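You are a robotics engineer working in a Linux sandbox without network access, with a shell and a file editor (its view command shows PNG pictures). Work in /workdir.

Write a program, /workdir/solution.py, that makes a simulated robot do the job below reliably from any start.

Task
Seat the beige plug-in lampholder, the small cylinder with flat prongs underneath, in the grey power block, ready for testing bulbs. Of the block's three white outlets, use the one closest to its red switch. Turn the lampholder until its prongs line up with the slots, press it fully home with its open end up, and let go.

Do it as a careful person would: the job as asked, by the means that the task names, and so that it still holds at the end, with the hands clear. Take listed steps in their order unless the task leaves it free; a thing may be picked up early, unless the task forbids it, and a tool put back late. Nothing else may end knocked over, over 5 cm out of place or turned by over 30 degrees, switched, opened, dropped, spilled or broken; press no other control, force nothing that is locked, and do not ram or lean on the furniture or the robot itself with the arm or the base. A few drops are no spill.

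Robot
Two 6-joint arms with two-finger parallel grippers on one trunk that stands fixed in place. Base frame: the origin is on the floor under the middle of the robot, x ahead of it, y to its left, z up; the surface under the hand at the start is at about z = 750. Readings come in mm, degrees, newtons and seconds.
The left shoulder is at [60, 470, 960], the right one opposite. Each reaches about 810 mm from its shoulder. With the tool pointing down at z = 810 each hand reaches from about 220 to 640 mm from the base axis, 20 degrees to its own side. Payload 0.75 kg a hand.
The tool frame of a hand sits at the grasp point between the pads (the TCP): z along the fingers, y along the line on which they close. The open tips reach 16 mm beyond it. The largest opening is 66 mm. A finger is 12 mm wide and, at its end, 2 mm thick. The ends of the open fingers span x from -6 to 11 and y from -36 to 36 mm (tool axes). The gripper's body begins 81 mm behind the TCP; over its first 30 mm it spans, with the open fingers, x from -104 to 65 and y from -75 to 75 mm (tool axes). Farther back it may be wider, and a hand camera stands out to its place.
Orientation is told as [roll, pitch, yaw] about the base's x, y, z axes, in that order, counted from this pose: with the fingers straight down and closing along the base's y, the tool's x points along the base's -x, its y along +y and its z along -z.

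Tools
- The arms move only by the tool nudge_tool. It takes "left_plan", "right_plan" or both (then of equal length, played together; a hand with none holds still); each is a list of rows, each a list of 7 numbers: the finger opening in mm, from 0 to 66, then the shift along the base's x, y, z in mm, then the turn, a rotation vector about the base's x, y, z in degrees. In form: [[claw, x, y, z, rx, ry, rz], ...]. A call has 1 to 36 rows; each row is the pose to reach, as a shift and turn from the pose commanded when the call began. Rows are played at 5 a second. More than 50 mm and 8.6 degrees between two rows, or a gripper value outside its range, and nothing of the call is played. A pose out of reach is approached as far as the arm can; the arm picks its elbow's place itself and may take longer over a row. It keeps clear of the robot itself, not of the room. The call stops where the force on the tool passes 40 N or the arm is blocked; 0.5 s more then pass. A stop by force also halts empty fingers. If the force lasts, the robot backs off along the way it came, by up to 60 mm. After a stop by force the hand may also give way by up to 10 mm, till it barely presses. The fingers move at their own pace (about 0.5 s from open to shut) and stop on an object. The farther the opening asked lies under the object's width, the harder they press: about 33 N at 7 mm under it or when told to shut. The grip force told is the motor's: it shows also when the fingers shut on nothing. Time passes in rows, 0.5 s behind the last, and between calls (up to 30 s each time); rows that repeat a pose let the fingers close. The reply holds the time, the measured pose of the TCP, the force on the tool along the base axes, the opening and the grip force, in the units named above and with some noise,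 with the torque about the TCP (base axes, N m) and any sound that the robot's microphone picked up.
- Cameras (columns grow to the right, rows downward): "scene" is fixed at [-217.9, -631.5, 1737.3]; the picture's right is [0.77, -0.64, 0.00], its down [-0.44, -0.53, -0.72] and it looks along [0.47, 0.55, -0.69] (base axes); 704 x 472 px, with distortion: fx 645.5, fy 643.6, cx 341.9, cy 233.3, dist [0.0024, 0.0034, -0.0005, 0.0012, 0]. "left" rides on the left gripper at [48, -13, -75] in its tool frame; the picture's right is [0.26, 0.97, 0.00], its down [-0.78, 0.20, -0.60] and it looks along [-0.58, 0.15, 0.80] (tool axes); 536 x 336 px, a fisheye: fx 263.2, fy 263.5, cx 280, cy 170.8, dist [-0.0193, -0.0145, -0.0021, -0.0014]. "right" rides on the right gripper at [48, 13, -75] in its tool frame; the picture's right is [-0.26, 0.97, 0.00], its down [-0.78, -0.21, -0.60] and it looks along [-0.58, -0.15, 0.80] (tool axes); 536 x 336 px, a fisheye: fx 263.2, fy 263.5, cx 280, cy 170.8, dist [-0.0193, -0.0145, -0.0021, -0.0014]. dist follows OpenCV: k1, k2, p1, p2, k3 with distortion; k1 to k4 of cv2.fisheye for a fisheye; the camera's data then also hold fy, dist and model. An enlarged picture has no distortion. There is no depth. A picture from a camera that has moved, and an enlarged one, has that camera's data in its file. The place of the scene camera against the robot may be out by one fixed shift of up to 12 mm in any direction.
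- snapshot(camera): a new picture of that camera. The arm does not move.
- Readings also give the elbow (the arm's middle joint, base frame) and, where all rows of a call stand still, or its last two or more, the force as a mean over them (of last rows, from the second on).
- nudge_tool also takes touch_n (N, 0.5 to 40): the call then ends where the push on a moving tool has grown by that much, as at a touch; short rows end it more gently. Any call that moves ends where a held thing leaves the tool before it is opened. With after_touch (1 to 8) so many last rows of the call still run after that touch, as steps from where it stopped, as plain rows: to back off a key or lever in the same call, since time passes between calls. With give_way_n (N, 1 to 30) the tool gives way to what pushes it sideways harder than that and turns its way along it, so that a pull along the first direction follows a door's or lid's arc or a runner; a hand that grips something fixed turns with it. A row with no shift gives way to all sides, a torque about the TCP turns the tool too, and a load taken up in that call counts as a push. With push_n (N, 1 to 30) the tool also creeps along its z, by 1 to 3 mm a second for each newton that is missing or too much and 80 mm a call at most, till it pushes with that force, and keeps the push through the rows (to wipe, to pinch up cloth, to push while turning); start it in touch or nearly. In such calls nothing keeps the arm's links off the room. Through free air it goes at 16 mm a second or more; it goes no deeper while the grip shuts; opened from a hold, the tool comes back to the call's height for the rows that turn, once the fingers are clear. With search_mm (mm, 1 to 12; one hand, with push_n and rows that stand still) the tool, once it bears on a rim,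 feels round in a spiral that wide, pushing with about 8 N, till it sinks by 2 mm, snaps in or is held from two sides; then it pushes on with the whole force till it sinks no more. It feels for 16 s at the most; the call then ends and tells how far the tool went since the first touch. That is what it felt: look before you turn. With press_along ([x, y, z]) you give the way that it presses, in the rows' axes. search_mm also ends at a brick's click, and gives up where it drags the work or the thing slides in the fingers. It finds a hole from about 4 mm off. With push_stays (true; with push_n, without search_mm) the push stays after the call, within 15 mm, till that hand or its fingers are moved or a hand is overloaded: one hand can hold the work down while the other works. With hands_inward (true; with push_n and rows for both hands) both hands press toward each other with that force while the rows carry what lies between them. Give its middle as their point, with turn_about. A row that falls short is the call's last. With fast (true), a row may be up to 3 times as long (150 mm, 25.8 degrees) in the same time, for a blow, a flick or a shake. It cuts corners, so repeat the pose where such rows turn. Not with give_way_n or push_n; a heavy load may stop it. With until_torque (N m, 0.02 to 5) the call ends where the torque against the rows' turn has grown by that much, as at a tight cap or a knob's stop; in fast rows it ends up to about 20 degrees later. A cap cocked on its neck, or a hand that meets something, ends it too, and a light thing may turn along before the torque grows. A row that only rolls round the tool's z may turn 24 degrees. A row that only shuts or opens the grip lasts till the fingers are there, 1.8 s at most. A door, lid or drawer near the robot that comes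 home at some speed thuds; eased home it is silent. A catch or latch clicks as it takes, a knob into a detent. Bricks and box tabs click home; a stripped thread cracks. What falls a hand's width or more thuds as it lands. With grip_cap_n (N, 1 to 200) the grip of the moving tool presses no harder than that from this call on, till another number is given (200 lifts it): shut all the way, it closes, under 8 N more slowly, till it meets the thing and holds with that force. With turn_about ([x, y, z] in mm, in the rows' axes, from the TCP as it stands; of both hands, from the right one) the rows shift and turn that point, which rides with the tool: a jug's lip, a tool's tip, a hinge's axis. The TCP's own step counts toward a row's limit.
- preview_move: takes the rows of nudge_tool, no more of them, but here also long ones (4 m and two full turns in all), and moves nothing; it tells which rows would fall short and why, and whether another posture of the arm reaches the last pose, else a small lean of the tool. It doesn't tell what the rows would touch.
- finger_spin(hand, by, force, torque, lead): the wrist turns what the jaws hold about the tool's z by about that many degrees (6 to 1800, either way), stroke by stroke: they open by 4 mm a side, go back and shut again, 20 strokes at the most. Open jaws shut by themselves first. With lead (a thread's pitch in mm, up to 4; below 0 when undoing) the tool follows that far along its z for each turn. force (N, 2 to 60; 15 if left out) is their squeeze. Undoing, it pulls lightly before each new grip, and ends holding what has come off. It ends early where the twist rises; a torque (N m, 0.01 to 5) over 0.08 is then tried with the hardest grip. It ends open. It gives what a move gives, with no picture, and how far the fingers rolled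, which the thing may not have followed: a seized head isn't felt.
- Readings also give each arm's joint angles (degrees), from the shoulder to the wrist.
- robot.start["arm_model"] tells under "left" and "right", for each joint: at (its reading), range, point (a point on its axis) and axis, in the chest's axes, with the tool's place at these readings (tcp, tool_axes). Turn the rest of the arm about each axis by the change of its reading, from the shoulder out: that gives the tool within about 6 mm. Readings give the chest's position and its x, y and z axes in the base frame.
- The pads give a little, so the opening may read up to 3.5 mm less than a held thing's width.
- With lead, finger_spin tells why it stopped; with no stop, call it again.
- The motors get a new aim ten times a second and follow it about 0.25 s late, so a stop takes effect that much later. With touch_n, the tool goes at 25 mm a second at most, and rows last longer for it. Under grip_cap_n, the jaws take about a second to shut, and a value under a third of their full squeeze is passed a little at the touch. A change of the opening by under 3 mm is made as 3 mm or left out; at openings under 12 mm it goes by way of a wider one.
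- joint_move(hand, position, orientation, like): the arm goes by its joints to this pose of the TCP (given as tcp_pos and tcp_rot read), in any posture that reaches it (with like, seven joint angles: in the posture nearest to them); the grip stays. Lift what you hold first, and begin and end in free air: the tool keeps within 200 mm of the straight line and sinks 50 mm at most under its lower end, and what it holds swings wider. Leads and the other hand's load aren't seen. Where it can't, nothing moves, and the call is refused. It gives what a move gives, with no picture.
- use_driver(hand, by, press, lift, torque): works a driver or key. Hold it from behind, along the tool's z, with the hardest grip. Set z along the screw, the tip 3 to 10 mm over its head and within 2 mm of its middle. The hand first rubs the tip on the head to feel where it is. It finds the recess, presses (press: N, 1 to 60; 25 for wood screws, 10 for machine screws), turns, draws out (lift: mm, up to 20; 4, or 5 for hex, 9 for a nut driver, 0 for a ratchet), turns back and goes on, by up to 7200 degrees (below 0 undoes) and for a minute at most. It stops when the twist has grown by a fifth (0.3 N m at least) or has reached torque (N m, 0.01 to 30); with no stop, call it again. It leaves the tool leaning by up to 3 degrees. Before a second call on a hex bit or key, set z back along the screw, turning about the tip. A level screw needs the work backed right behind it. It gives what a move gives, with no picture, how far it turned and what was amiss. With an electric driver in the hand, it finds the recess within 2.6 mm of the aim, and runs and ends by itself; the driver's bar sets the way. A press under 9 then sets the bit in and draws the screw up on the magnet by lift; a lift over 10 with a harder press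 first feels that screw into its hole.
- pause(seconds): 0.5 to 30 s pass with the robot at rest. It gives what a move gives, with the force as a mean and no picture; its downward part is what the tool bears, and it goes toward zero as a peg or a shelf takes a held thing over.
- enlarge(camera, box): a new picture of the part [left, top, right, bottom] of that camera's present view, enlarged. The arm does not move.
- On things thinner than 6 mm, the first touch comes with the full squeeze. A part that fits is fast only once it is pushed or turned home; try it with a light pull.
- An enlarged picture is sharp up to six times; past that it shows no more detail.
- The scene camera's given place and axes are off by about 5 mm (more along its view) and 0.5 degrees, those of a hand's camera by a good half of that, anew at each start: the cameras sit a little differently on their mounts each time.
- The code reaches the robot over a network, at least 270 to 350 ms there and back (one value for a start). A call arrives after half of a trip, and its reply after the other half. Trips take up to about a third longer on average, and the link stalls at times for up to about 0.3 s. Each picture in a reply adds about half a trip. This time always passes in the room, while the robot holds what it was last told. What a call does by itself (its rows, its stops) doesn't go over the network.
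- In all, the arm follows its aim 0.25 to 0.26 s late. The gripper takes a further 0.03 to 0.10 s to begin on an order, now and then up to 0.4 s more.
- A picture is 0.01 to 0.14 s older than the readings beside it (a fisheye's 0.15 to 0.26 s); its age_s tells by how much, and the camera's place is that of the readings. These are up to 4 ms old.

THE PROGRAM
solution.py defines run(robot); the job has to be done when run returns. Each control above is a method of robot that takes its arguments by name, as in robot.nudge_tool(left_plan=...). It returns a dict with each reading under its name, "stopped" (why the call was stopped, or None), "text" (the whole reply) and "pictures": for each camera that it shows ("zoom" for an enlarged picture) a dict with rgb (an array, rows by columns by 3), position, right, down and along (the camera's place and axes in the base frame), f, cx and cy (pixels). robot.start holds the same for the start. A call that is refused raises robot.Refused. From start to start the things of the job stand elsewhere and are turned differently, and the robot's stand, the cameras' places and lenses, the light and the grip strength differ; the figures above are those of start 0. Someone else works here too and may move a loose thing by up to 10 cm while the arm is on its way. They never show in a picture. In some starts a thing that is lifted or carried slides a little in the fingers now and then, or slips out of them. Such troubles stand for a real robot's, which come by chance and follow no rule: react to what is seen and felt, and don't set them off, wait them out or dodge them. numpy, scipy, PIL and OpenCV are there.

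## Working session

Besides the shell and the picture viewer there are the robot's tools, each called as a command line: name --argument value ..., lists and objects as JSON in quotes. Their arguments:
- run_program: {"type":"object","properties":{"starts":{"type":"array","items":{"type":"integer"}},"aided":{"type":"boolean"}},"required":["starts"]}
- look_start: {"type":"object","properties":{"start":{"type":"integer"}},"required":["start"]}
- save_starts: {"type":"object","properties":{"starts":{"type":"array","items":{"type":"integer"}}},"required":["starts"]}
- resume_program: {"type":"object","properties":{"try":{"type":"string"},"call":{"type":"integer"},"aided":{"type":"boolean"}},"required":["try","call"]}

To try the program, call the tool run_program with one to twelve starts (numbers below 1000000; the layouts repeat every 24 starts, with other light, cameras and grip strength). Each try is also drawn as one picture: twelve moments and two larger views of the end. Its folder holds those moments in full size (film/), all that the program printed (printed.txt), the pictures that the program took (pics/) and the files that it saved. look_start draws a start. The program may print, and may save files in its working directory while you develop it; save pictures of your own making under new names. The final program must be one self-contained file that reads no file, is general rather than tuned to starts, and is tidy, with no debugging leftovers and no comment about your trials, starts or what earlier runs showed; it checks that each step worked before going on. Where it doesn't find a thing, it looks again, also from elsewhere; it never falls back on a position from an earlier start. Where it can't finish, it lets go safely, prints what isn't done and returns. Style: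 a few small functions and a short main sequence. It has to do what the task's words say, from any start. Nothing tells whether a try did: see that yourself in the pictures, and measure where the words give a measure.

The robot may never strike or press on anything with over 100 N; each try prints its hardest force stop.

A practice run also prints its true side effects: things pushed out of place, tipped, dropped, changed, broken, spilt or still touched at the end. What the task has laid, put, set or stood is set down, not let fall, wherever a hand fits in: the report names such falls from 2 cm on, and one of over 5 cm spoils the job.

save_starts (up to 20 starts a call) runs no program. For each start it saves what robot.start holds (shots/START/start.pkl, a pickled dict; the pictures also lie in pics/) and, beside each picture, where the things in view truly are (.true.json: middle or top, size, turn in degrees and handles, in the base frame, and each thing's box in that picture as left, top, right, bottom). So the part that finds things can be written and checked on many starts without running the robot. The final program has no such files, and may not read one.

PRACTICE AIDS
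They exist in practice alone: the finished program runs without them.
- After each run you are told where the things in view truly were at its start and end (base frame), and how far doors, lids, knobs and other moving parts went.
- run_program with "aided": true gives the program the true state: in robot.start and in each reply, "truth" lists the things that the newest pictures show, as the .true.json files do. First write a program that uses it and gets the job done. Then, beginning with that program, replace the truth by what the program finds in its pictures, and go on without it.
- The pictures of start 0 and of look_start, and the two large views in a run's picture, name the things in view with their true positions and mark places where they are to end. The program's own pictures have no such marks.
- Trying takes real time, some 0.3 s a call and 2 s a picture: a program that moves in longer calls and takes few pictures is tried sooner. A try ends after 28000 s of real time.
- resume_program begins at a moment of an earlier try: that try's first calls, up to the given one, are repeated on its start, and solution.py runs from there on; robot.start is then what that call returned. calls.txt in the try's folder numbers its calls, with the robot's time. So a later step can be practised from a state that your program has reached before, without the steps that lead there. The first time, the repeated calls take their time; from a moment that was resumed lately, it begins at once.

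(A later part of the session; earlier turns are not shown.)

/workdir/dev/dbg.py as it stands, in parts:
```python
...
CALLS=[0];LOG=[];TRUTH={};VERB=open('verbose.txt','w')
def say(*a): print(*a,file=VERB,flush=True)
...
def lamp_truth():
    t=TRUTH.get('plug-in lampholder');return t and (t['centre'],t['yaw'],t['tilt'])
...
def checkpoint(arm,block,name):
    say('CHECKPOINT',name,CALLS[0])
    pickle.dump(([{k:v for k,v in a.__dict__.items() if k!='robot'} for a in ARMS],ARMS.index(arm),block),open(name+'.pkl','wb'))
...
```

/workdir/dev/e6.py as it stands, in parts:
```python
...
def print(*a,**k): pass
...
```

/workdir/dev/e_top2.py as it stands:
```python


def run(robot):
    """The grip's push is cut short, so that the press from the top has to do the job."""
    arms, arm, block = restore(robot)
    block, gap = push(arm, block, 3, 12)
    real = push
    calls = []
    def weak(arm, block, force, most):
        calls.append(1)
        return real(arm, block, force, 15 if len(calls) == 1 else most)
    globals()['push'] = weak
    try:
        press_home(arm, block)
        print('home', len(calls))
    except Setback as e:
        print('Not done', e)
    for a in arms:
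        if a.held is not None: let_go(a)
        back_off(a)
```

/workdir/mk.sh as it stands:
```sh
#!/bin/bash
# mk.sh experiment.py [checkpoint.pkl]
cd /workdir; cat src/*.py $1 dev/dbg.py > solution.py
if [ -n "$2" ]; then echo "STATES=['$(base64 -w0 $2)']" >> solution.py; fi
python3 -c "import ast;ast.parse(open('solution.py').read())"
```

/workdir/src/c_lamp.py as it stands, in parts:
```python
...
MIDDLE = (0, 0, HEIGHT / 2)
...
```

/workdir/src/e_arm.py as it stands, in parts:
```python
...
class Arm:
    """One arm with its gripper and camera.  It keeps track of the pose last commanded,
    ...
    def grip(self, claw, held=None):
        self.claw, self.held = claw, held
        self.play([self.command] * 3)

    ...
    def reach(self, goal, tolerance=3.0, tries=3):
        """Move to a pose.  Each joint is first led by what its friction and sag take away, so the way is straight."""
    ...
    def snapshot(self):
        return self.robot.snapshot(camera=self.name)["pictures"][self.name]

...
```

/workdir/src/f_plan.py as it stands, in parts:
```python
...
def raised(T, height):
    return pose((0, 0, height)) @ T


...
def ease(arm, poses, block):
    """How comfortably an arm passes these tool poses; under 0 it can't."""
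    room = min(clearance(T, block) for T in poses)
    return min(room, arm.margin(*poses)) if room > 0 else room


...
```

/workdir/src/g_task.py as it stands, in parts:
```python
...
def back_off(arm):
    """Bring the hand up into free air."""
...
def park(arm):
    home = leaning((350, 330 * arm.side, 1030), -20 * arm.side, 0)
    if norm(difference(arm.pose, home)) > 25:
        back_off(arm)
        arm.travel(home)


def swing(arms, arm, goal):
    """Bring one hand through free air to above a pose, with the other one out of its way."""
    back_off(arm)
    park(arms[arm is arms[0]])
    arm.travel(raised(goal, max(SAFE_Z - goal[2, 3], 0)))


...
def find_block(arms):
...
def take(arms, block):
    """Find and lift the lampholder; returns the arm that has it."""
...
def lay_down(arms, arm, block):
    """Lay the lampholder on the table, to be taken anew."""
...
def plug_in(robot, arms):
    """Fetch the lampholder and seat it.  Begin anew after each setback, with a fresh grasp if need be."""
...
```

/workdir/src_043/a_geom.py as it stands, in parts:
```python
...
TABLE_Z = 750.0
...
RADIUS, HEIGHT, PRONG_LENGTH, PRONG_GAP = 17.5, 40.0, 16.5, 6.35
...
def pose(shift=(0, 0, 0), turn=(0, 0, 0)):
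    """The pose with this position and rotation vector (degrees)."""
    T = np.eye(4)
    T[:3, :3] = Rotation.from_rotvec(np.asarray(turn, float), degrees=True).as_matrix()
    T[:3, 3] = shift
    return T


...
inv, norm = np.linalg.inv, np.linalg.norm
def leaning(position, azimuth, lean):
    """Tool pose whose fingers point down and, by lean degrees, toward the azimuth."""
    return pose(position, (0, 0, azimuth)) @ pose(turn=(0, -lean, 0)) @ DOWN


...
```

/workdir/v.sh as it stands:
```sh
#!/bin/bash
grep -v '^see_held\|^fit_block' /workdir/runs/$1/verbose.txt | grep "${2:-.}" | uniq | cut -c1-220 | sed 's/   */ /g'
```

resume_program --try "038_start20" --call 44 --aided true

```text
start 20: the program ran to its end; ended at 148 s after 49 calls; force stops 0; side effects: none; picture: runs/045_start20/film.png
truly, at the start (base frame, mm): plug-in lampholder middle [385.0, -8.0, 778.0], turned -60.0 degrees; right bench outlet middle [540.0, 5.0, 781.0], turned -90.0 degrees; reset button middle [530.0, -34.0, 792.0], slid to -0.0 (shut 0.0, open 3.0); test button middle [550.0, -34.0, 792.0], slid to -0.0 (shut 0.0, open 3.0); power block switch middle [540.0, -92.0, 794.0], turned to -12.0 degrees (shut -12.0, open 12.0); dimmer knob middle [540.0, -163.0, 797.0], turned to 135.0 degrees (shut -135.0, open 135.0); battery cap middle [625.0, 123.0, 759.0], turned 99.0 degrees; pliers middle [483.0, -199.0, 758.0], turned 88.0 degrees; voltage pen button middle [638.0, 36.0, 770.0], slid to -0.0 (shut 0.0, open 2.0); voltage pen middle [635.0, 50.0, 759.0], turned 99.0 degrees; outlet tester middle [628.0, 209.0, 763.0], turned -107.0 degrees; insulating tape middle [550.0, -272.0, 759.0], turned -90.0 degrees
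truly, at the end (base frame, mm): plug-in lampholder middle [540.0, 5.0, 803.0], turned -89.0 degrees; right bench outlet middle [540.0, 5.0, 781.0], turned -90.0 degrees; reset button middle [530.0, -34.0, 792.0], slid to -0.0 (shut 0.0, open 3.0); test button middle [550.0, -34.0, 792.0], slid to -0.0 (shut 0.0, open 3.0); power block switch middle [540.0, -92.0, 794.0], turned to -12.0 degrees (shut -12.0, open 12.0); dimmer knob middle [540.0, -163.0, 797.0], turned to 135.0 degrees (shut -135.0, open 135.0); voltage pen button middle [638.0, 36.0, 770.0], slid to -0.0 (shut 0.0, open 2.0); voltage pen middle [635.0, 50.0, 759.0], turned 99.0 degrees; cross screwdriver middle [645.0, -175.0, 765.0], turned -84.0 degrees; battery cap middle [625.0, 123.0, 759.0], turned 99.0 degrees; chrome cover plate middle [750.0, -30.0, 760.0], turned -90.0 degrees; insulating tape middle [550.0, -272.0, 759.0], turned -90.0 degrees; outlet tester middle [628.0, 209.0, 763.0], turned -107.0 degrees; fourth lampholder middle [579.0, 503.0, 767.0], turned to 0.0 degrees (shut -2.0, open 2.0); extension cord middle [493.0, 588.0, 754.0]; warm white globe bulb middle [905.0, -77.0, 802.0], turned 180.0 degrees
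truly, parts that move: reset button slides from 0 (shut) to 3 (open) mm: -0 at the start, -0 to -0 on the way, -0 at the end; test button slides from 0 (shut) to 3 (open) mm: -0 at the start, -0 to -0 on the way, -0 at the end; power block switch turns from -12 (shut) to 12 (open) degrees: -12 at the start, -12 to -12 on the way, -12 at the end; dimmer knob turns from -135 (shut) to 135 (open) degrees: 135 at the start, 135 to 135 on the way, 135 at the end; voltage pen button slides from 0 (shut) to 2 (open) mm: -0 at the start, -0 to -0 on the way, -0 at the end; fourth lampholder turns from -2 (shut) to 2 (open) degrees: 0 at the start, 0 to 0 on the way, 0 at the end
home 2
```

```bash
cd /workdir; ./v.sh 045_start20 | cut -c1-200 | tail -62 | grep 'nudge\|DEPTH\|SETB' | sed 's/step.*->/->/' | cut -c1-190
```

```text
 1 nudge r 79.9 -> [532.2, 11.2, 816.4] [-3.8, -42.2, 72.1] q [41, 54, 0, 60, 35, 31, -55] F [19.0, 16.8, 6.9] w 34.3 
DEPTH 9.8 off [ 0. -0.3] grip [-1.4 -0.7 2.1] ([540.0, 5.0, 808.0], -89.0, 2)
 3 nudge r 82.6 -> [532.0, 11.3, 816.4] [-4.2, -42.0, 72.5] q [41, 54, 0, 60, 34, 31, -54] F [-16.5, -13.1, 9.6] w 34.3 
DEPTH 9.7 off [-0.3 -0.4] grip [-1.4 -1. 1.9] ([540.0, 6.0, 808.0], -89.0, 2)
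 5 nudge r 85.2 -> [532.2, 11.1, 816.3] [-3.9, -42.0, 72.7] q [40, 54, 0, 60, 35, 32, -55] F [-3.0, 0.4, 11.8] w 34.3 
DEPTH 9.7 off [-0.3 -0.8] grip [-1.4 -1.2 2.2] ([540.0, 5.0, 808.0], -89.0, 2)
 7 nudge r 88.0 -> [532.3, 10.7, 815.9] [-3.6, -41.7, 72.2] q [40, 54, 0, 60, 34, 32, -54] F [-0.2, 0.1, 14.2] w 34.3 
DEPTH 10.3 off [-0.4 -1.2] grip [-1. -0.9 1.8] ([540.0, 5.0, 808.0], -89.0, 1)
 9 nudge r 90.7 -> [531.9, 9.1, 814.9] [-3.4, -41.6, 72.3] q [40, 54, 0, 60, 35, 32, -55] F [7.9, 8.6, 18.1] w 34.2 
DEPTH 11.5 off [-1.1 -3. ] grip [-0.8 -0.8 1.1] ([539.0, 4.0, 807.0], -89.0, 2)
 11 nudge r 93.5 -> [531.1, 8.9, 814.8] [-3.6, -41.4, 72.8] q [40, 54, 0, 60, 34, 32, -55] F [3.3, 3.9, -1.0] w 34.2 
 12 nudge r 95.4 -> [531.3, 9.0, 814.9] [-3.4, -41.5, 72.4] q [40, 54, 0, 60, 34, 32, -55] F [-2.5, -2.8, -0.2] w 49.1 
 13 nudge r 97.3 -> [519.9, -12.5, 849.7] [-3.0, -40.9, 72.0] q [39, 46, 0, 69, 34, 33, -55] F [18.6, 15.5, -7.7] w 49.1 
DEPTH 12.1 off [-0.7 -1.9] grip [ 4.7 -4.1 43. ] ([539.0, 4.0, 807.0], -88.0, 3)
 15 nudge r 100.1 -> [531.3, 8.6, 853.3] [-4.2, -41.9, 72.5] q [40, 50, 0, 61, 31, 34, -51] F [-19.9, -16.9, 3.0] w 14.1 
 16 nudge r 101.6 -> [530.6, 8.2, 850.4] [-4.2, -41.8, 72.6] q [40, 50, 0, 61, 31, 34, -51] F [2.4, 1.6, 6.2] w 14.1 
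 17 nudge r 103.2 -> [532.0, 10.1, 852.8] [-4.4, -42.2, 72.8] q [40, 50, 0, 60, 32, 34, -51] F [-8.0, -6.1, 3.9] w 14.1 
DEPTH 12.4 off [-0.8 -1.9] grip [25.4 -0.8 27.6] ([539.0, 4.0, 807.0], -88.0, 3)
 19 nudge r 105.4 -> [531.7, 7.5, 840.7] [-4.4, -42.3, 73.1] q [40, 51, 0, 62, 34, 33, -54] F [3.7, 3.4, 5.8] w 14.1 
 20 nudge r 107.5 -> [532.2, 7.4, 840.1] [-4.2, -42.2, 73.0] q [40, 51, 0, 61, 33, 33, -54] F [-17.8, -13.2, 10.2] w 14.0 
DEPTH 12.0 off [-0.4 -2. ] grip [14.9 -0.2 20.4] ([539.0, 4.0, 807.0], -88.0, 2)
 22 nudge r 110.1 -> [532.4, 7.7, 839.9] [-4.0, -42.2, 72.8] q [40, 51, 0, 61, 34, 33, -54] F [-0.7, -2.7, 15.0] w 13.9 
DEPTH 11.9 off [-0.3 -1.7] grip [14.9 -0.2 20.3] ([540.0, 4.0, 807.0], -88.0, 2)
 24 nudge r 112.7 -> [531.8, 8.0, 839.7] [-4.4, -42.1, 73.4] q [40, 51, 0, 61, 33, 33, -54] F [-11.2, -12.0, 14.8] w 13.9 
DEPTH 11.8 off [-0.7 -1.4] grip [14.7 -0.2 20.1] ([539.0, 4.0, 807.0], -88.0, 2)
 26 nudge r 115.4 -> [531.2, 9.4, 839.6] [-4.7, -42.2, 73.8] q [40, 51, 0, 61, 34, 33, -54] F [-5.5, -8.3, 17.4] w 13.6 
DEPTH 12.3 off [-0.6 -0.1] grip [15.1 -1. 20.6] ([539.0, 5.0, 807.0], -88.0, 1)
 28 nudge r 118.0 -> [530.5, 8.0, 838.8] [-4.1, -42.3, 73.4] q [40, 51, 0, 61, 34, 33, -55] F [21.4, 14.3, 21.4] w 13.4 
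DEPTH 12.3 off [-1.5 -1.8] grip [14.8 -1. 19.6] ([539.0, 4.0, 807.0], -89.0, 2)
 30 nudge r 120.7 -> [530.3, 8.1, 838.7] [-4.2, -42.1, 73.3] q [40, 51, 0, 61, 34, 33, -54] F [-10.0, -12.3, 20.8] w 13.2 
DEPTH 12.5 off [-1.7 -1.8] grip [14.5 -0.9 19.5] ([539.0, 4.0, 807.0], -89.0, 3)
 32 nudge r 123.4 -> [530.3, 8.4, 838.6] [-4.3, -42.1, 73.4] q [40, 51, 0, 61, 34, 33, -54] F [-11.6, -13.1, 24.1] w 13.2 
DEPTH 12.4 off [-1.7 -1.5] grip [14.4 -1. 19.5] ([539.0, 4.0, 807.0], -89.0, 2)
 34 nudge r 126.0 -> [530.9, 10.3, 838.6] [-4.6, -42.4, 73.5] q [40, 51, 0, 61, 34, 32, -54] F [-7.0, -7.6, 24.4] w 13.0 
DEPTH 12.6 off [-0.8 0.3] grip [15. -1.2 19.9] ([539.0, 5.0, 807.0], -89.0, 1)
 36 nudge r 128.6 -> [531.4, 10.2, 838.6] [-4.4, -42.5, 73.1] q [40, 51, 0, 61, 34, 32, -54] F [-4.4, -0.1, 26.2] w 12.9 
DEPTH 12.7 off [-0.5 0.3] grip [15.1 -1.3 19.8] ([539.0, 5.0, 806.0], -90.0, 1)
 38 nudge r 131.3 -> [532.1, 7.4, 836.3] [-3.8, -42.2, 72.5] q [40, 52, 0, 61, 34, 33, -54] F [-2.4, 4.4, 26.2] w 13.0 
DEPTH 15.1 off [-0.4 -2.9] grip [14.7 -0.8 19.9] ([540.0, 4.0, 804.0], -90.0, 3)
 40 nudge r 133.9 -> [532.1, 8.2, 835.0] [-4.5, -42.2, 73.1] q [40, 52, 0, 61, 34, 32, -54] F [-12.8, -14.8, 27.9] w 13.0 HEARD snap
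DEPTH 16.2 off [-0.5 -2.2] grip [14.5 -0.4 20.1] ([540.0, 4.0, 803.0], -89.0, 2)
 42 nudge r 136.7 -> [531.5, 9.6, 834.9] [-5.3, -42.2, 74.2] q [40, 52, 0, 61, 34, 32, -55] F [-13.2, -15.7, 29.6] w 12.9 
DEPTH 16.3 off [-0.7 -1.4] grip [14.9 -0.6 20. ] ([540.0, 5.0, 803.0], -89.0, 1)
 44 nudge r 139.7 -> [531.1, 10.4, 835.0] [-5.2, -42.4, 74.1] q [40, 52, 0, 61, 34, 32, -55] F [7.1, 5.6, -1.5] w 12.7 
 45 nudge r 141.4 -> [531.1, 10.4, 835.1] [-5.2, -42.4, 74.2] q [40, 52, 0, 61, 34, 32, -55] F [5.4, 4.7, -1.8] w 13.0 
 46 nudge r 143.3 -> [521.7, -10.3, 870.9] [-5.1, -42.0, 74.1] q [40, 44, 0, 68, 34, 33, -56] F [19.0, 16.5, -6.3] w 14.1 
DEPTH 15.8 off [-0.7 -0.7] grip [23.8 -2. 60.3] ([540.0, 5.0, 803.0], -89.0, 1)
 48 nudge r 145.9 -> [513.1, -31.5, 908.4] [-5.6, -42.0, 74.5] q [38, 37, 0, 74, 33, 35, -56] F [18.4, 15.1, -5.4] w 14.1 
 49 nudge r 147.4 -> [513.6, -32.7, 915.1] [-5.7, -42.2, 74.4] q [38, 36, 0, 74, 33, 35, -55] F [-1.4, 0.3, -8.9] w 65.9 
```

```bash
cd /workdir; ./mk.sh dev/e_top2.py runs/043_start22/slid.pkl
```

```text
(no output)
```

resume_program --try "043_start22" --call 45 --aided true

```text
start 22: the program ran to its end; ended at 131 s after 44 calls; force stops 0; side effects: none; picture: runs/046_start22/film.png
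truly, at the start (base frame, mm): plug-in lampholder middle [316.0, 99.0, 778.0], turned 11.0 degrees; right bench outlet middle [490.0, -45.0, 781.0], turned -90.0 degrees; reset button middle [480.0, -84.0, 792.0], slid to -0.0 (shut 0.0, open 3.0); power block switch middle [490.0, -142.0, 794.0], turned to -12.0 degrees (shut -12.0, open 12.0); test button middle [500.0, -84.0, 792.0], slid to -0.0 (shut 0.0, open 3.0); dimmer knob middle [490.0, -213.0, 797.0], turned to 135.0 degrees (shut -135.0, open 135.0); pliers middle [433.0, -249.0, 758.0], turned 88.0 degrees; voltage pen button middle [588.0, -14.0, 770.0], slid to -0.0 (shut 0.0, open 2.0); insulating tape middle [500.0, -322.0, 759.0], turned -90.0 degrees; outlet tester middle [578.0, 159.0, 763.0], turned -107.0 degrees; cross screwdriver middle [595.0, -225.0, 765.0], turned -84.0 degrees; battery cap middle [575.0, 73.0, 759.0], turned 99.0 degrees; voltage pen middle [585.0, 0.0, 759.0], turned 99.0 degrees
truly, at the end (base frame, mm): plug-in lampholder middle [490.0, -45.0, 803.0], turned 91.0 degrees; right bench outlet middle [490.0, -45.0, 781.0], turned -90.0 degrees; reset button middle [480.0, -84.0, 792.0], slid to -0.0 (shut 0.0, open 3.0); voltage pen button middle [588.0, -14.0, 770.0], slid to -0.0 (shut 0.0, open 2.0); voltage pen middle [585.0, 0.0, 759.0], turned 99.0 degrees; power block switch middle [490.0, -142.0, 794.0], turned to -12.0 degrees (shut -12.0, open 12.0); battery cap middle [575.0, 73.0, 759.0], turned 99.0 degrees; outlet tester middle [578.0, 159.0, 763.0], turned -107.0 degrees; dimmer knob middle [490.0, -213.0, 797.0], turned to 135.0 degrees (shut -135.0, open 135.0); chrome cover plate middle [700.0, -80.0, 760.0], turned -90.0 degrees; pliers middle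 [433.0, -249.0, 758.0], turned 88.0 degrees; cross screwdriver middle [595.0, -225.0, 765.0], turned -84.0 degrees; insulating tape middle [500.0, -322.0, 759.0], turned -90.0 degrees; sponge middle [600.0, -520.0, 816.0]; parts dish middle [840.0, 45.0, 771.0], turned -90.0 degrees; warm white globe bulb middle [855.0, -127.0, 802.0], turned 180.0 degrees
truly, parts that move: reset button slides from 0 (shut) to 3 (open) mm: -0 at the start, -0 to -0 on the way, -0 at the end; power block switch turns from -12 (shut) to 12 (open) degrees: -12 at the start, -12 to -12 on the way, -12 at the end; test button slides from 0 (shut) to 3 (open) mm: -0 at the start, -0 to -0 on the way, -0 at the end; dimmer knob turns from -135 (shut) to 135 (open) degrees: 135 at the start, 135 to 135 on the way, 135 at the end; voltage pen button slides from 0 (shut) to 2 (open) mm: -0 at the start, -0 to -0 on the way, -0 at the end; fourth lampholder turns from -2 (shut) to 2 (open) degrees: 0 at the start, 0 to 0 on the way, 0 at the end
home 2
```

```bash
cd /workdir; ./mk.sh dev/e_top2.py runs/043_start64/slid.pkl
```

```text
(no output)
```

resume_program --try "043_start64" --call 50 --aided true

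```text
start 64: the program ran to its end; ended at 143 s after 44 calls; force stops 0; side effects: none; picture: runs/047_start64/film.png
truly, at the start (base frame, mm): plug-in lampholder middle [461.0, -76.0, 778.0], turned 161.0 degrees; right bench outlet middle [540.0, -45.0, 781.0], turned -90.0 degrees; reset button middle [530.0, -84.0, 792.0], slid to -0.0 (shut 0.0, open 3.0); test button middle [550.0, -84.0, 792.0], slid to -0.0 (shut 0.0, open 3.0); power block switch middle [540.0, -142.0, 794.0], turned to -12.0 degrees (shut -12.0, open 12.0); battery cap middle [625.0, 73.0, 759.0], turned 99.0 degrees; outlet tester middle [628.0, 159.0, 763.0], turned -107.0 degrees; voltage pen middle [635.0, 0.0, 759.0], turned 99.0 degrees; voltage pen button middle [638.0, -14.0, 770.0], slid to -0.0 (shut 0.0, open 2.0); dimmer knob middle [540.0, -213.0, 797.0], turned to 135.0 degrees (shut -135.0, open 135.0); pliers middle [483.0, -249.0, 758.0], turned 88.0 degrees
truly, at the end (base frame, mm): plug-in lampholder middle [540.0, -45.0, 803.0], turned 93.0 degrees; right bench outlet middle [540.0, -45.0, 781.0], turned -90.0 degrees; reset button middle [530.0, -84.0, 792.0], slid to -0.0 (shut 0.0, open 3.0); test button middle [550.0, -84.0, 792.0], slid to -0.0 (shut 0.0, open 3.0); power block switch middle [540.0, -142.0, 794.0], turned to -12.0 degrees (shut -12.0, open 12.0); dimmer knob middle [540.0, -213.0, 797.0], turned to 135.0 degrees (shut -135.0, open 135.0); voltage pen button middle [638.0, -14.0, 770.0], slid to -0.0 (shut 0.0, open 2.0); voltage pen middle [635.0, 0.0, 759.0], turned 99.0 degrees; pliers middle [483.0, -249.0, 758.0], turned 88.0 degrees; battery cap middle [625.0, 73.0, 759.0], turned 99.0 degrees; cross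 screwdriver middle [645.0, -225.0, 765.0], turned -84.0 degrees; insulating tape middle [550.0, -322.0, 759.0], turned -90.0 degrees; chrome cover plate middle [750.0, -80.0, 760.0], turned -90.0 degrees; outlet tester middle [628.0, 159.0, 763.0], turned -107.0 degrees; fourth lampholder middle [579.0, 453.0, 767.0], turned to 0.0 degrees (shut -2.0, open 2.0); extension cord middle [492.0, 538.0, 754.0]
truly, parts that move: reset button slides from 0 (shut) to 3 (open) mm: -0 at the start, -0 to -0 on the way, -0 at the end; test button slides from 0 (shut) to 3 (open) mm: -0 at the start, -0 to -0 on the way, -0 at the end; power block switch turns from -12 (shut) to 12 (open) degrees: -12 at the start, -12 to -12 on the way, -12 at the end; voltage pen button slides from 0 (shut) to 2 (open) mm: -0 at the start, -0 to -0 on the way, -0 at the end; dimmer knob turns from -135 (shut) to 135 (open) degrees: 135 at the start, 135 to 135 on the way, 135 at the end; fourth lampholder turns from -2 (shut) to 2 (open) degrees: 0 at the start, 0 to 0 on the way, 0 at the end
home 2
```

```bash
cd /workdir; cat > dev/e_wall.py <<'EOF'


def true_lamp(arm):
    arm.snapshot()
    return lamp_truth()


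def run(robot):
    """Lay the lampholder near the stand, shove it there, then do the job."""
    arms = [Arm(robot, "left"), Arm(robot, "right")]
    block = find_block(arms)
    arm = take(arms, block)
    az = ANGLES[int(abs(robot.start['left_tcp_pos'][0] * 10)) % len(ANGLES)]
    opts = [pose((232, y, TABLE_Z + RADIUS), (0, 0, a)) @ pose(turn=(0, -90, 0)) @ pose(np.negative(MIDDLE), (0, 0, roll)) @ inv(arm.held)
            for y in (-60, 0, 60) for a in (az, az + 180, -az, 180 - az) for roll in range(0, 360, 10)]
    tool = max(opts, key=lambda T: ease(arm, [raised(T, 60), T], block))
    globals()['resting_place'], keep = (lambda *a: tool), resting_place
    lay_down(arms, arm, block)
    globals()['resting_place'] = keep
    say('LAID', az, true_lamp(arm))
    c = np.array(lamp_truth()[0])
    start = leaning((c[0] + 65, c[1], TABLE_Z + 31), 0, -20)
    swing(arms, arm, start)
    arm.grip(20.)
    arm.reach(raised(start, 40))
    arm.reach(start)
    for k in range(14):
        c = np.array(true_lamp(arm)[0])
        say('SHOVE', lamp_truth(), arm.pose[:3, 3])
        if c[0] < 200 or start[0, 3] < 215: break
        start[0, 3] -= 7
        arm.reach(start, 1, 1)
    back_off(arm)
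    say('WALL', true_lamp(arm), 'call', CALLS[0])
    print('WALL', az, lamp_truth(), 'call', CALLS[0])
    for a in arms: park(a)
    checkpoint(arm, block, 'wall')
    RUN0(robot, arms)


def RUN0(robot, arms):
    try:
        plug_in(robot, arms)
        print("The lampholder is plugged in.")
    except Setback as trouble:
        print("Not done:", trouble)
    for arm in arms:
        back_off(arm)
ANGLES = (90, 60, 90, 35)
EOF
./mk.sh dev/e_wall.py
```

```text
(no output)
```

run_program --starts '[7,20,46,3]' --aided true

```text
start 7: the program ran to its end; ended at 94 s after 61 calls; force stops 1, the hardest at 40 N; side effects: none; picture: runs/048_start7/film.png
truly, at the start (base frame, mm): plug-in lampholder middle [335.0, -16.0, 778.0], turned 94.0 degrees; right bench outlet middle [540.0, -45.0, 781.0], turned -90.0 degrees; reset button middle [530.0, -84.0, 792.0], slid to -0.0 (shut 0.0, open 3.0); power block switch middle [540.0, -142.0, 794.0], turned to -12.0 degrees (shut -12.0, open 12.0); dimmer knob middle [540.0, -213.0, 797.0], turned to 135.0 degrees (shut -135.0, open 135.0); test button middle [550.0, -84.0, 792.0], slid to -0.0 (shut 0.0, open 3.0); pliers middle [483.0, -249.0, 758.0], turned 88.0 degrees; insulating tape middle [550.0, -322.0, 759.0], turned -90.0 degrees; cross screwdriver middle [645.0, -225.0, 765.0], turned -84.0 degrees; battery cap middle [625.0, 73.0, 759.0], turned 99.0 degrees; outlet tester middle [628.0, 159.0, 763.0], turned -107.0 degrees; voltage pen middle [635.0, 0.0, 759.0], turned 99.0 degrees
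truly, at the end (base frame, mm): plug-in lampholder middle [205.0, -72.0, 768.0], turned -178.0 degrees; right bench outlet middle [540.0, -45.0, 781.0], turned -90.0 degrees; reset button middle [530.0, -84.0, 792.0], slid to -0.0 (shut 0.0, open 3.0); power block switch middle [540.0, -142.0, 794.0], turned to -12.0 degrees (shut -12.0, open 12.0); pliers middle [483.0, -249.0, 758.0], turned 88.0 degrees; test button middle [550.0, -84.0, 792.0], slid to -0.0 (shut 0.0, open 3.0); dimmer knob middle [540.0, -213.0, 797.0], turned to 135.0 degrees (shut -135.0, open 135.0); insulating tape middle [550.0, -322.0, 759.0], turned -90.0 degrees; voltage pen middle [635.0, 0.0, 759.0], turned 99.0 degrees; cross screwdriver middle [645.0, -225.0, 765.0], turned -84.0 degrees; sponge middle [650.0, -520.0, 816.0]
truly, parts that move: reset button slides from 0 (shut) to 3 (open) mm: -0 at the start, -0 to -0 on the way, -0 at the end; power block switch turns from -12 (shut) to 12 (open) degrees: -12 at the start, -12 to -12 on the way, -12 at the end; dimmer knob turns from -135 (shut) to 135 (open) degrees: 135 at the start, 135 to 135 on the way, 135 at the end; test button slides from 0 (shut) to 3 (open) mm: -0 at the start, -0 to -0 on the way, -0 at the end; fourth lampholder turns from -2 (shut) to 2 (open) degrees: 0 at the start, 0 to 0 on the way, 0 at the end
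ion.py", line 538, in reach
    self.play([self.tool_pose(before + lead), self.tool_pose(wanted + lead)])
    ~~~~~~~~~^^^^^^^^^^^^^^^^^^^^^^^^^^^^^^^^^^^^^^^^^^^^^^^^^^^^^^^^^^^^^^^^
  File "solution.py", line 519, in play
    return self.follow(poses[-1], self.robot.nudge_tool(**{self.name + "_plan": rows}, **options), may_stop)
           ~~~~~~~~~~~^^^^^^^^^^^^^^^^^^^^^^^^^^^^^^^^^^^^^^^^^^^^^^^^^^^^^^^^^^^^^^^^^^^^^^^^^^^^^^^^^^^^^^
  File "solution.py", line 509, in follow
    raise Setback(reply["stopped"])
<run_path>.Setback: stopped in row 3 (left hand): the force on the tool passed its limit at 40 N (the readings are from after the stop); the commanded pose is now the measured one

start 20: the program ran to its end; ended at 680 s after 415 calls; force stops 0; side effects: none; picture: runs/048_start20/film.png
truly, at the start (base frame, mm): plug-in lampholder middle [385.0, -8.0, 778.0], turned -60.0 degrees; right bench outlet middle [540.0, 5.0, 781.0], turned -90.0 degrees; reset button middle [530.0, -34.0, 792.0], slid to -0.0 (shut 0.0, open 3.0); test button middle [550.0, -34.0, 792.0], slid to -0.0 (shut 0.0, open 3.0); power block switch middle [540.0, -92.0, 794.0], turned to -12.0 degrees (shut -12.0, open 12.0); dimmer knob middle [540.0, -163.0, 797.0], turned to 135.0 degrees (shut -135.0, open 135.0); battery cap middle [625.0, 123.0, 759.0], turned 99.0 degrees; pliers middle [483.0, -199.0, 758.0], turned 88.0 degrees; voltage pen button middle [638.0, 36.0, 770.0], slid to -0.0 (shut 0.0, open 2.0); voltage pen middle [635.0, 50.0, 759.0], turned 99.0 degrees; outlet tester middle [628.0, 209.0, 763.0], turned -107.0 degrees; insulating tape middle [550.0, -272.0, 759.0], turned -90.0 degrees
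truly, at the end (base frame, mm): plug-in lampholder middle [539.0, 5.0, 803.0], turned 92.0 degrees; right bench outlet middle [540.0, 5.0, 781.0], turned -90.0 degrees; reset button middle [530.0, -34.0, 792.0], slid to -0.0 (shut 0.0, open 3.0); test button middle [550.0, -34.0, 792.0], slid to -0.0 (shut 0.0, open 3.0); power block switch middle [540.0, -92.0, 794.0], turned to -12.0 degrees (shut -12.0, open 12.0); dimmer knob middle [540.0, -163.0, 797.0], turned to 135.0 degrees (shut -135.0, open 135.0); voltage pen button middle [638.0, 36.0, 770.0], slid to -0.0 (shut 0.0, open 2.0); voltage pen middle [635.0, 50.0, 759.0], turned 99.0 degrees; battery cap middle [625.0, 123.0, 759.0], turned 99.0 degrees; pliers middle [483.0, -199.0, 758.0], turned 88.0 degrees; cross screwdriver middle [645.0, -175.0, 765.0], turned -84.0 degrees; chrome cover plate middle [750.0, -30.0, 760.0], turned -90.0 degrees; outlet tester middle [628.0, 209.0, 763.0], turned -107.0 degrees; insulating tape middle [550.0, -272.0, 759.0], turned -90.0 degrees; fourth lampholder middle [579.0, 503.0, 767.0], turned to 0.0 degrees (shut -2.0, open 2.0); extension cord middle [493.0, 588.0, 754.0]
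truly, parts that move: reset button slides from 0 (shut) to 3 (open) mm: -0 at the start, -0 to -0 on the way, -0 at the end; test button slides from 0 (shut) to 3 (open) mm: -0 at the start, -0 to -0 on the way, -0 at the end; power block switch turns from -12 (shut) to 12 (open) degrees: -12 at the start, -12 to -12 on the way, -12 at the end; dimmer knob turns from -135 (shut) to 135 (open) degrees: 135 at the start, 135 to 135 on the way, 135 at the end; voltage pen button slides from 0 (shut) to 2 (open) mm: -0 at the start, -0 to -0 on the way, -0 at the end; fourth lampholder turns from -2 (shut) to 2 (open) degrees: 0 at the start, 0 to 0 on the way, 0 at the end
WALL 60 ([195.0, -65.0, 768.0], 135.0, 90) call 62
Setback: the lampholder does not show where it should be
Setback: the lampholder does not show where it should be
Setback: the lampholder does not show where it should be
Setback: the lampholder does not show where it should be
Setback: the lampholder does not show where it should be
Setback: the lampholder does not show where it should be
Setback: the lampholder does not show where it should be
The lampholder is plugged in.

start 46: the program ran to its end; ended at 258 s after 171 calls; force stops 2, the hardest at 40 N; side effects: none; picture: runs/048_start46/film.png
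truly, at the start (base frame, mm): plug-in lampholder middle [316.0, 99.0, 778.0], turned 11.0 degrees; right bench outlet middle [490.0, -45.0, 781.0], turned -90.0 degrees; reset button middle [480.0, -84.0, 792.0], slid to -0.0 (shut 0.0, open 3.0); power block switch middle [490.0, -142.0, 794.0], turned to -12.0 degrees (shut -12.0, open 12.0); test button middle [500.0, -84.0, 792.0], slid to -0.0 (shut 0.0, open 3.0); dimmer knob middle [490.0, -213.0, 797.0], turned to 135.0 degrees (shut -135.0, open 135.0); pliers middle [433.0, -249.0, 758.0], turned 88.0 degrees; outlet tester middle [578.0, 159.0, 763.0], turned -107.0 degrees; insulating tape middle [500.0, -322.0, 759.0], turned -90.0 degrees; voltage pen middle [585.0, 0.0, 759.0], turned 99.0 degrees; cross screwdriver middle [595.0, -225.0, 765.0], turned -84.0 degrees; fourth lampholder middle [529.0, 453.0, 767.0], turned to 0.0 degrees (shut -2.0, open 2.0); split cord end middle [438.0, 538.0, 752.0], turned -90.0 degrees; extension cord middle [442.0, 538.0, 754.0]; chrome cover plate middle [700.0, -80.0, 760.0], turned -90.0 degrees; mounting crossbar middle [625.0, 459.0, 751.0], turned -111.0 degrees
truly, at the end (base frame, mm): plug-in lampholder middle [489.0, -45.0, 803.0], turned -87.0 degrees; right bench outlet middle [490.0, -45.0, 781.0], turned -90.0 degrees; reset button middle [480.0, -84.0, 792.0], slid to -0.0 (shut 0.0, open 3.0); test button middle [500.0, -84.0, 792.0], slid to -0.0 (shut 0.0, open 3.0); power block switch middle [490.0, -142.0, 794.0], turned to -12.0 degrees (shut -12.0, open 12.0); dimmer knob middle [490.0, -213.0, 797.0], turned to 135.0 degrees (shut -135.0, open 135.0); voltage pen middle [585.0, 0.0, 759.0], turned 99.0 degrees; battery cap middle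 [575.0, 73.0, 759.0], turned 99.0 degrees; pliers middle [433.0, -249.0, 758.0], turned 88.0 degrees; cross screwdriver middle [595.0, -225.0, 765.0], turned -84.0 degrees; outlet tester middle [578.0, 159.0, 763.0], turned -107.0 degrees; insulating tape middle [500.0, -322.0, 759.0], turned -90.0 degrees; chrome cover plate middle [700.0, -80.0, 760.0], turned -90.0 degrees; sponge middle [600.0, -520.0, 816.0]
truly, parts that move: reset button slides from 0 (shut) to 3 (open) mm: -0 at the start, -0 to -0 on the way, -0 at the end; power block switch turns from -12 (shut) to 12 (open) degrees: -12 at the start, -12 to -12 on the way, -12 at the end; test button slides from 0 (shut) to 3 (open) mm: -0 at the start, -0 to -0 on the way, -0 at the end; dimmer knob turns from -135 (shut) to 135 (open) degrees: 135 at the start, 135 to 135 on the way, 135 at the end; fourth lampholder turns from -2 (shut) to 2 (open) degrees: 0 at the start, 0 to 0 on the way, 0 at the end; voltage pen button slides from 0 (shut) to 2 (open) mm: -0 at the start, -0 to -0 on the way, -0 at the end
WALL 90 ([191.0, -68.0, 768.0], 1.0, 90) call 71
The lampholder is plugged in.

start 3: the program ran to its end; ended at 217 s after 147 calls; force stops 1, the hardest at 40 N; side effects: none; picture: runs/048_start3/film.png
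truly, at the start (base frame, mm): plug-in lampholder middle [241.0, 167.0, 778.0], turned -149.0 degrees; right bench outlet middle [490.0, 5.0, 781.0], turned -90.0 degrees; power block switch middle [490.0, -92.0, 794.0], turned to -12.0 degrees (shut -12.0, open 12.0); reset button middle [480.0, -34.0, 792.0], slid to -0.0 (shut 0.0, open 3.0); dimmer knob middle [490.0, -163.0, 797.0], turned to 135.0 degrees (shut -135.0, open 135.0); test button middle [500.0, -34.0, 792.0], slid to -0.0 (shut 0.0, open 3.0); pliers middle [433.0, -199.0, 758.0], turned 88.0 degrees; insulating tape middle [500.0, -272.0, 759.0], turned -90.0 degrees; cross screwdriver middle [595.0, -175.0, 765.0], turned -84.0 degrees; voltage pen button middle [588.0, 36.0, 770.0], slid to -0.0 (shut 0.0, open 2.0); voltage pen middle [585.0, 50.0, 759.0], turned 99.0 degrees; battery cap middle [575.0, 123.0, 759.0], turned 99.0 degrees; chrome cover plate middle [700.0, -30.0, 760.0], turned -90.0 degrees; outlet tester middle [578.0, 209.0, 763.0], turned -107.0 degrees
truly, at the end (base frame, mm): plug-in lampholder middle [489.0, 5.0, 803.0], turned 91.0 degrees; right bench outlet middle [490.0, 5.0, 781.0], turned -90.0 degrees; reset button middle [480.0, -34.0, 792.0], slid to -0.0 (shut 0.0, open 3.0); test button middle [500.0, -34.0, 792.0], slid to -0.0 (shut 0.0, open 3.0); power block switch middle [490.0, -92.0, 794.0], turned to -12.0 degrees (shut -12.0, open 12.0); dimmer knob middle [490.0, -163.0, 797.0], turned to 135.0 degrees (shut -135.0, open 135.0); voltage pen button middle [588.0, 36.0, 770.0], slid to -0.0 (shut 0.0, open 2.0); voltage pen middle [585.0, 50.0, 759.0], turned 99.0 degrees; battery cap middle [575.0, 123.0, 759.0], turned 99.0 degrees; pliers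 middle [433.0, -199.0, 758.0], turned 88.0 degrees; cross screwdriver middle [595.0, -175.0, 765.0], turned -84.0 degrees; outlet tester middle [578.0, 209.0, 763.0], turned -107.0 degrees; chrome cover plate middle [700.0, -30.0, 760.0], turned -90.0 degrees; insulating tape middle [500.0, -272.0, 759.0], turned -90.0 degrees; sponge middle [600.0, -470.0, 816.0]; parts dish middle [840.0, 95.0, 771.0], turned -90.0 degrees
truly, parts that move: power block switch turns from -12 (shut) to 12 (open) degrees: -12 at the start, -12 to -12 on the way, -12 at the end; reset button slides from 0 (shut) to 3 (open) mm: -0 at the start, -0 to -0 on the way, -0 at the end; dimmer knob turns from -135 (shut) to 135 (open) degrees: 135 at the start, 135 to 135 on the way, 135 at the end; test button slides from 0 (shut) to 3 (open) mm: -0 at the start, -0 to -0 on the way, -0 at the end; voltage pen button slides from 0 (shut) to 2 (open) mm: -0 at the start, -0 to -0 on the way, -0 at the end; fourth lampholder turns from -2 (shut) to 2 (open) degrees: 0 at the start, 0 to 0 on the way, 0 at the end
WALL 35 ([268.0, -17.0, 767.0], 132.0, 90) call 74
The lampholder is plugged in.
```

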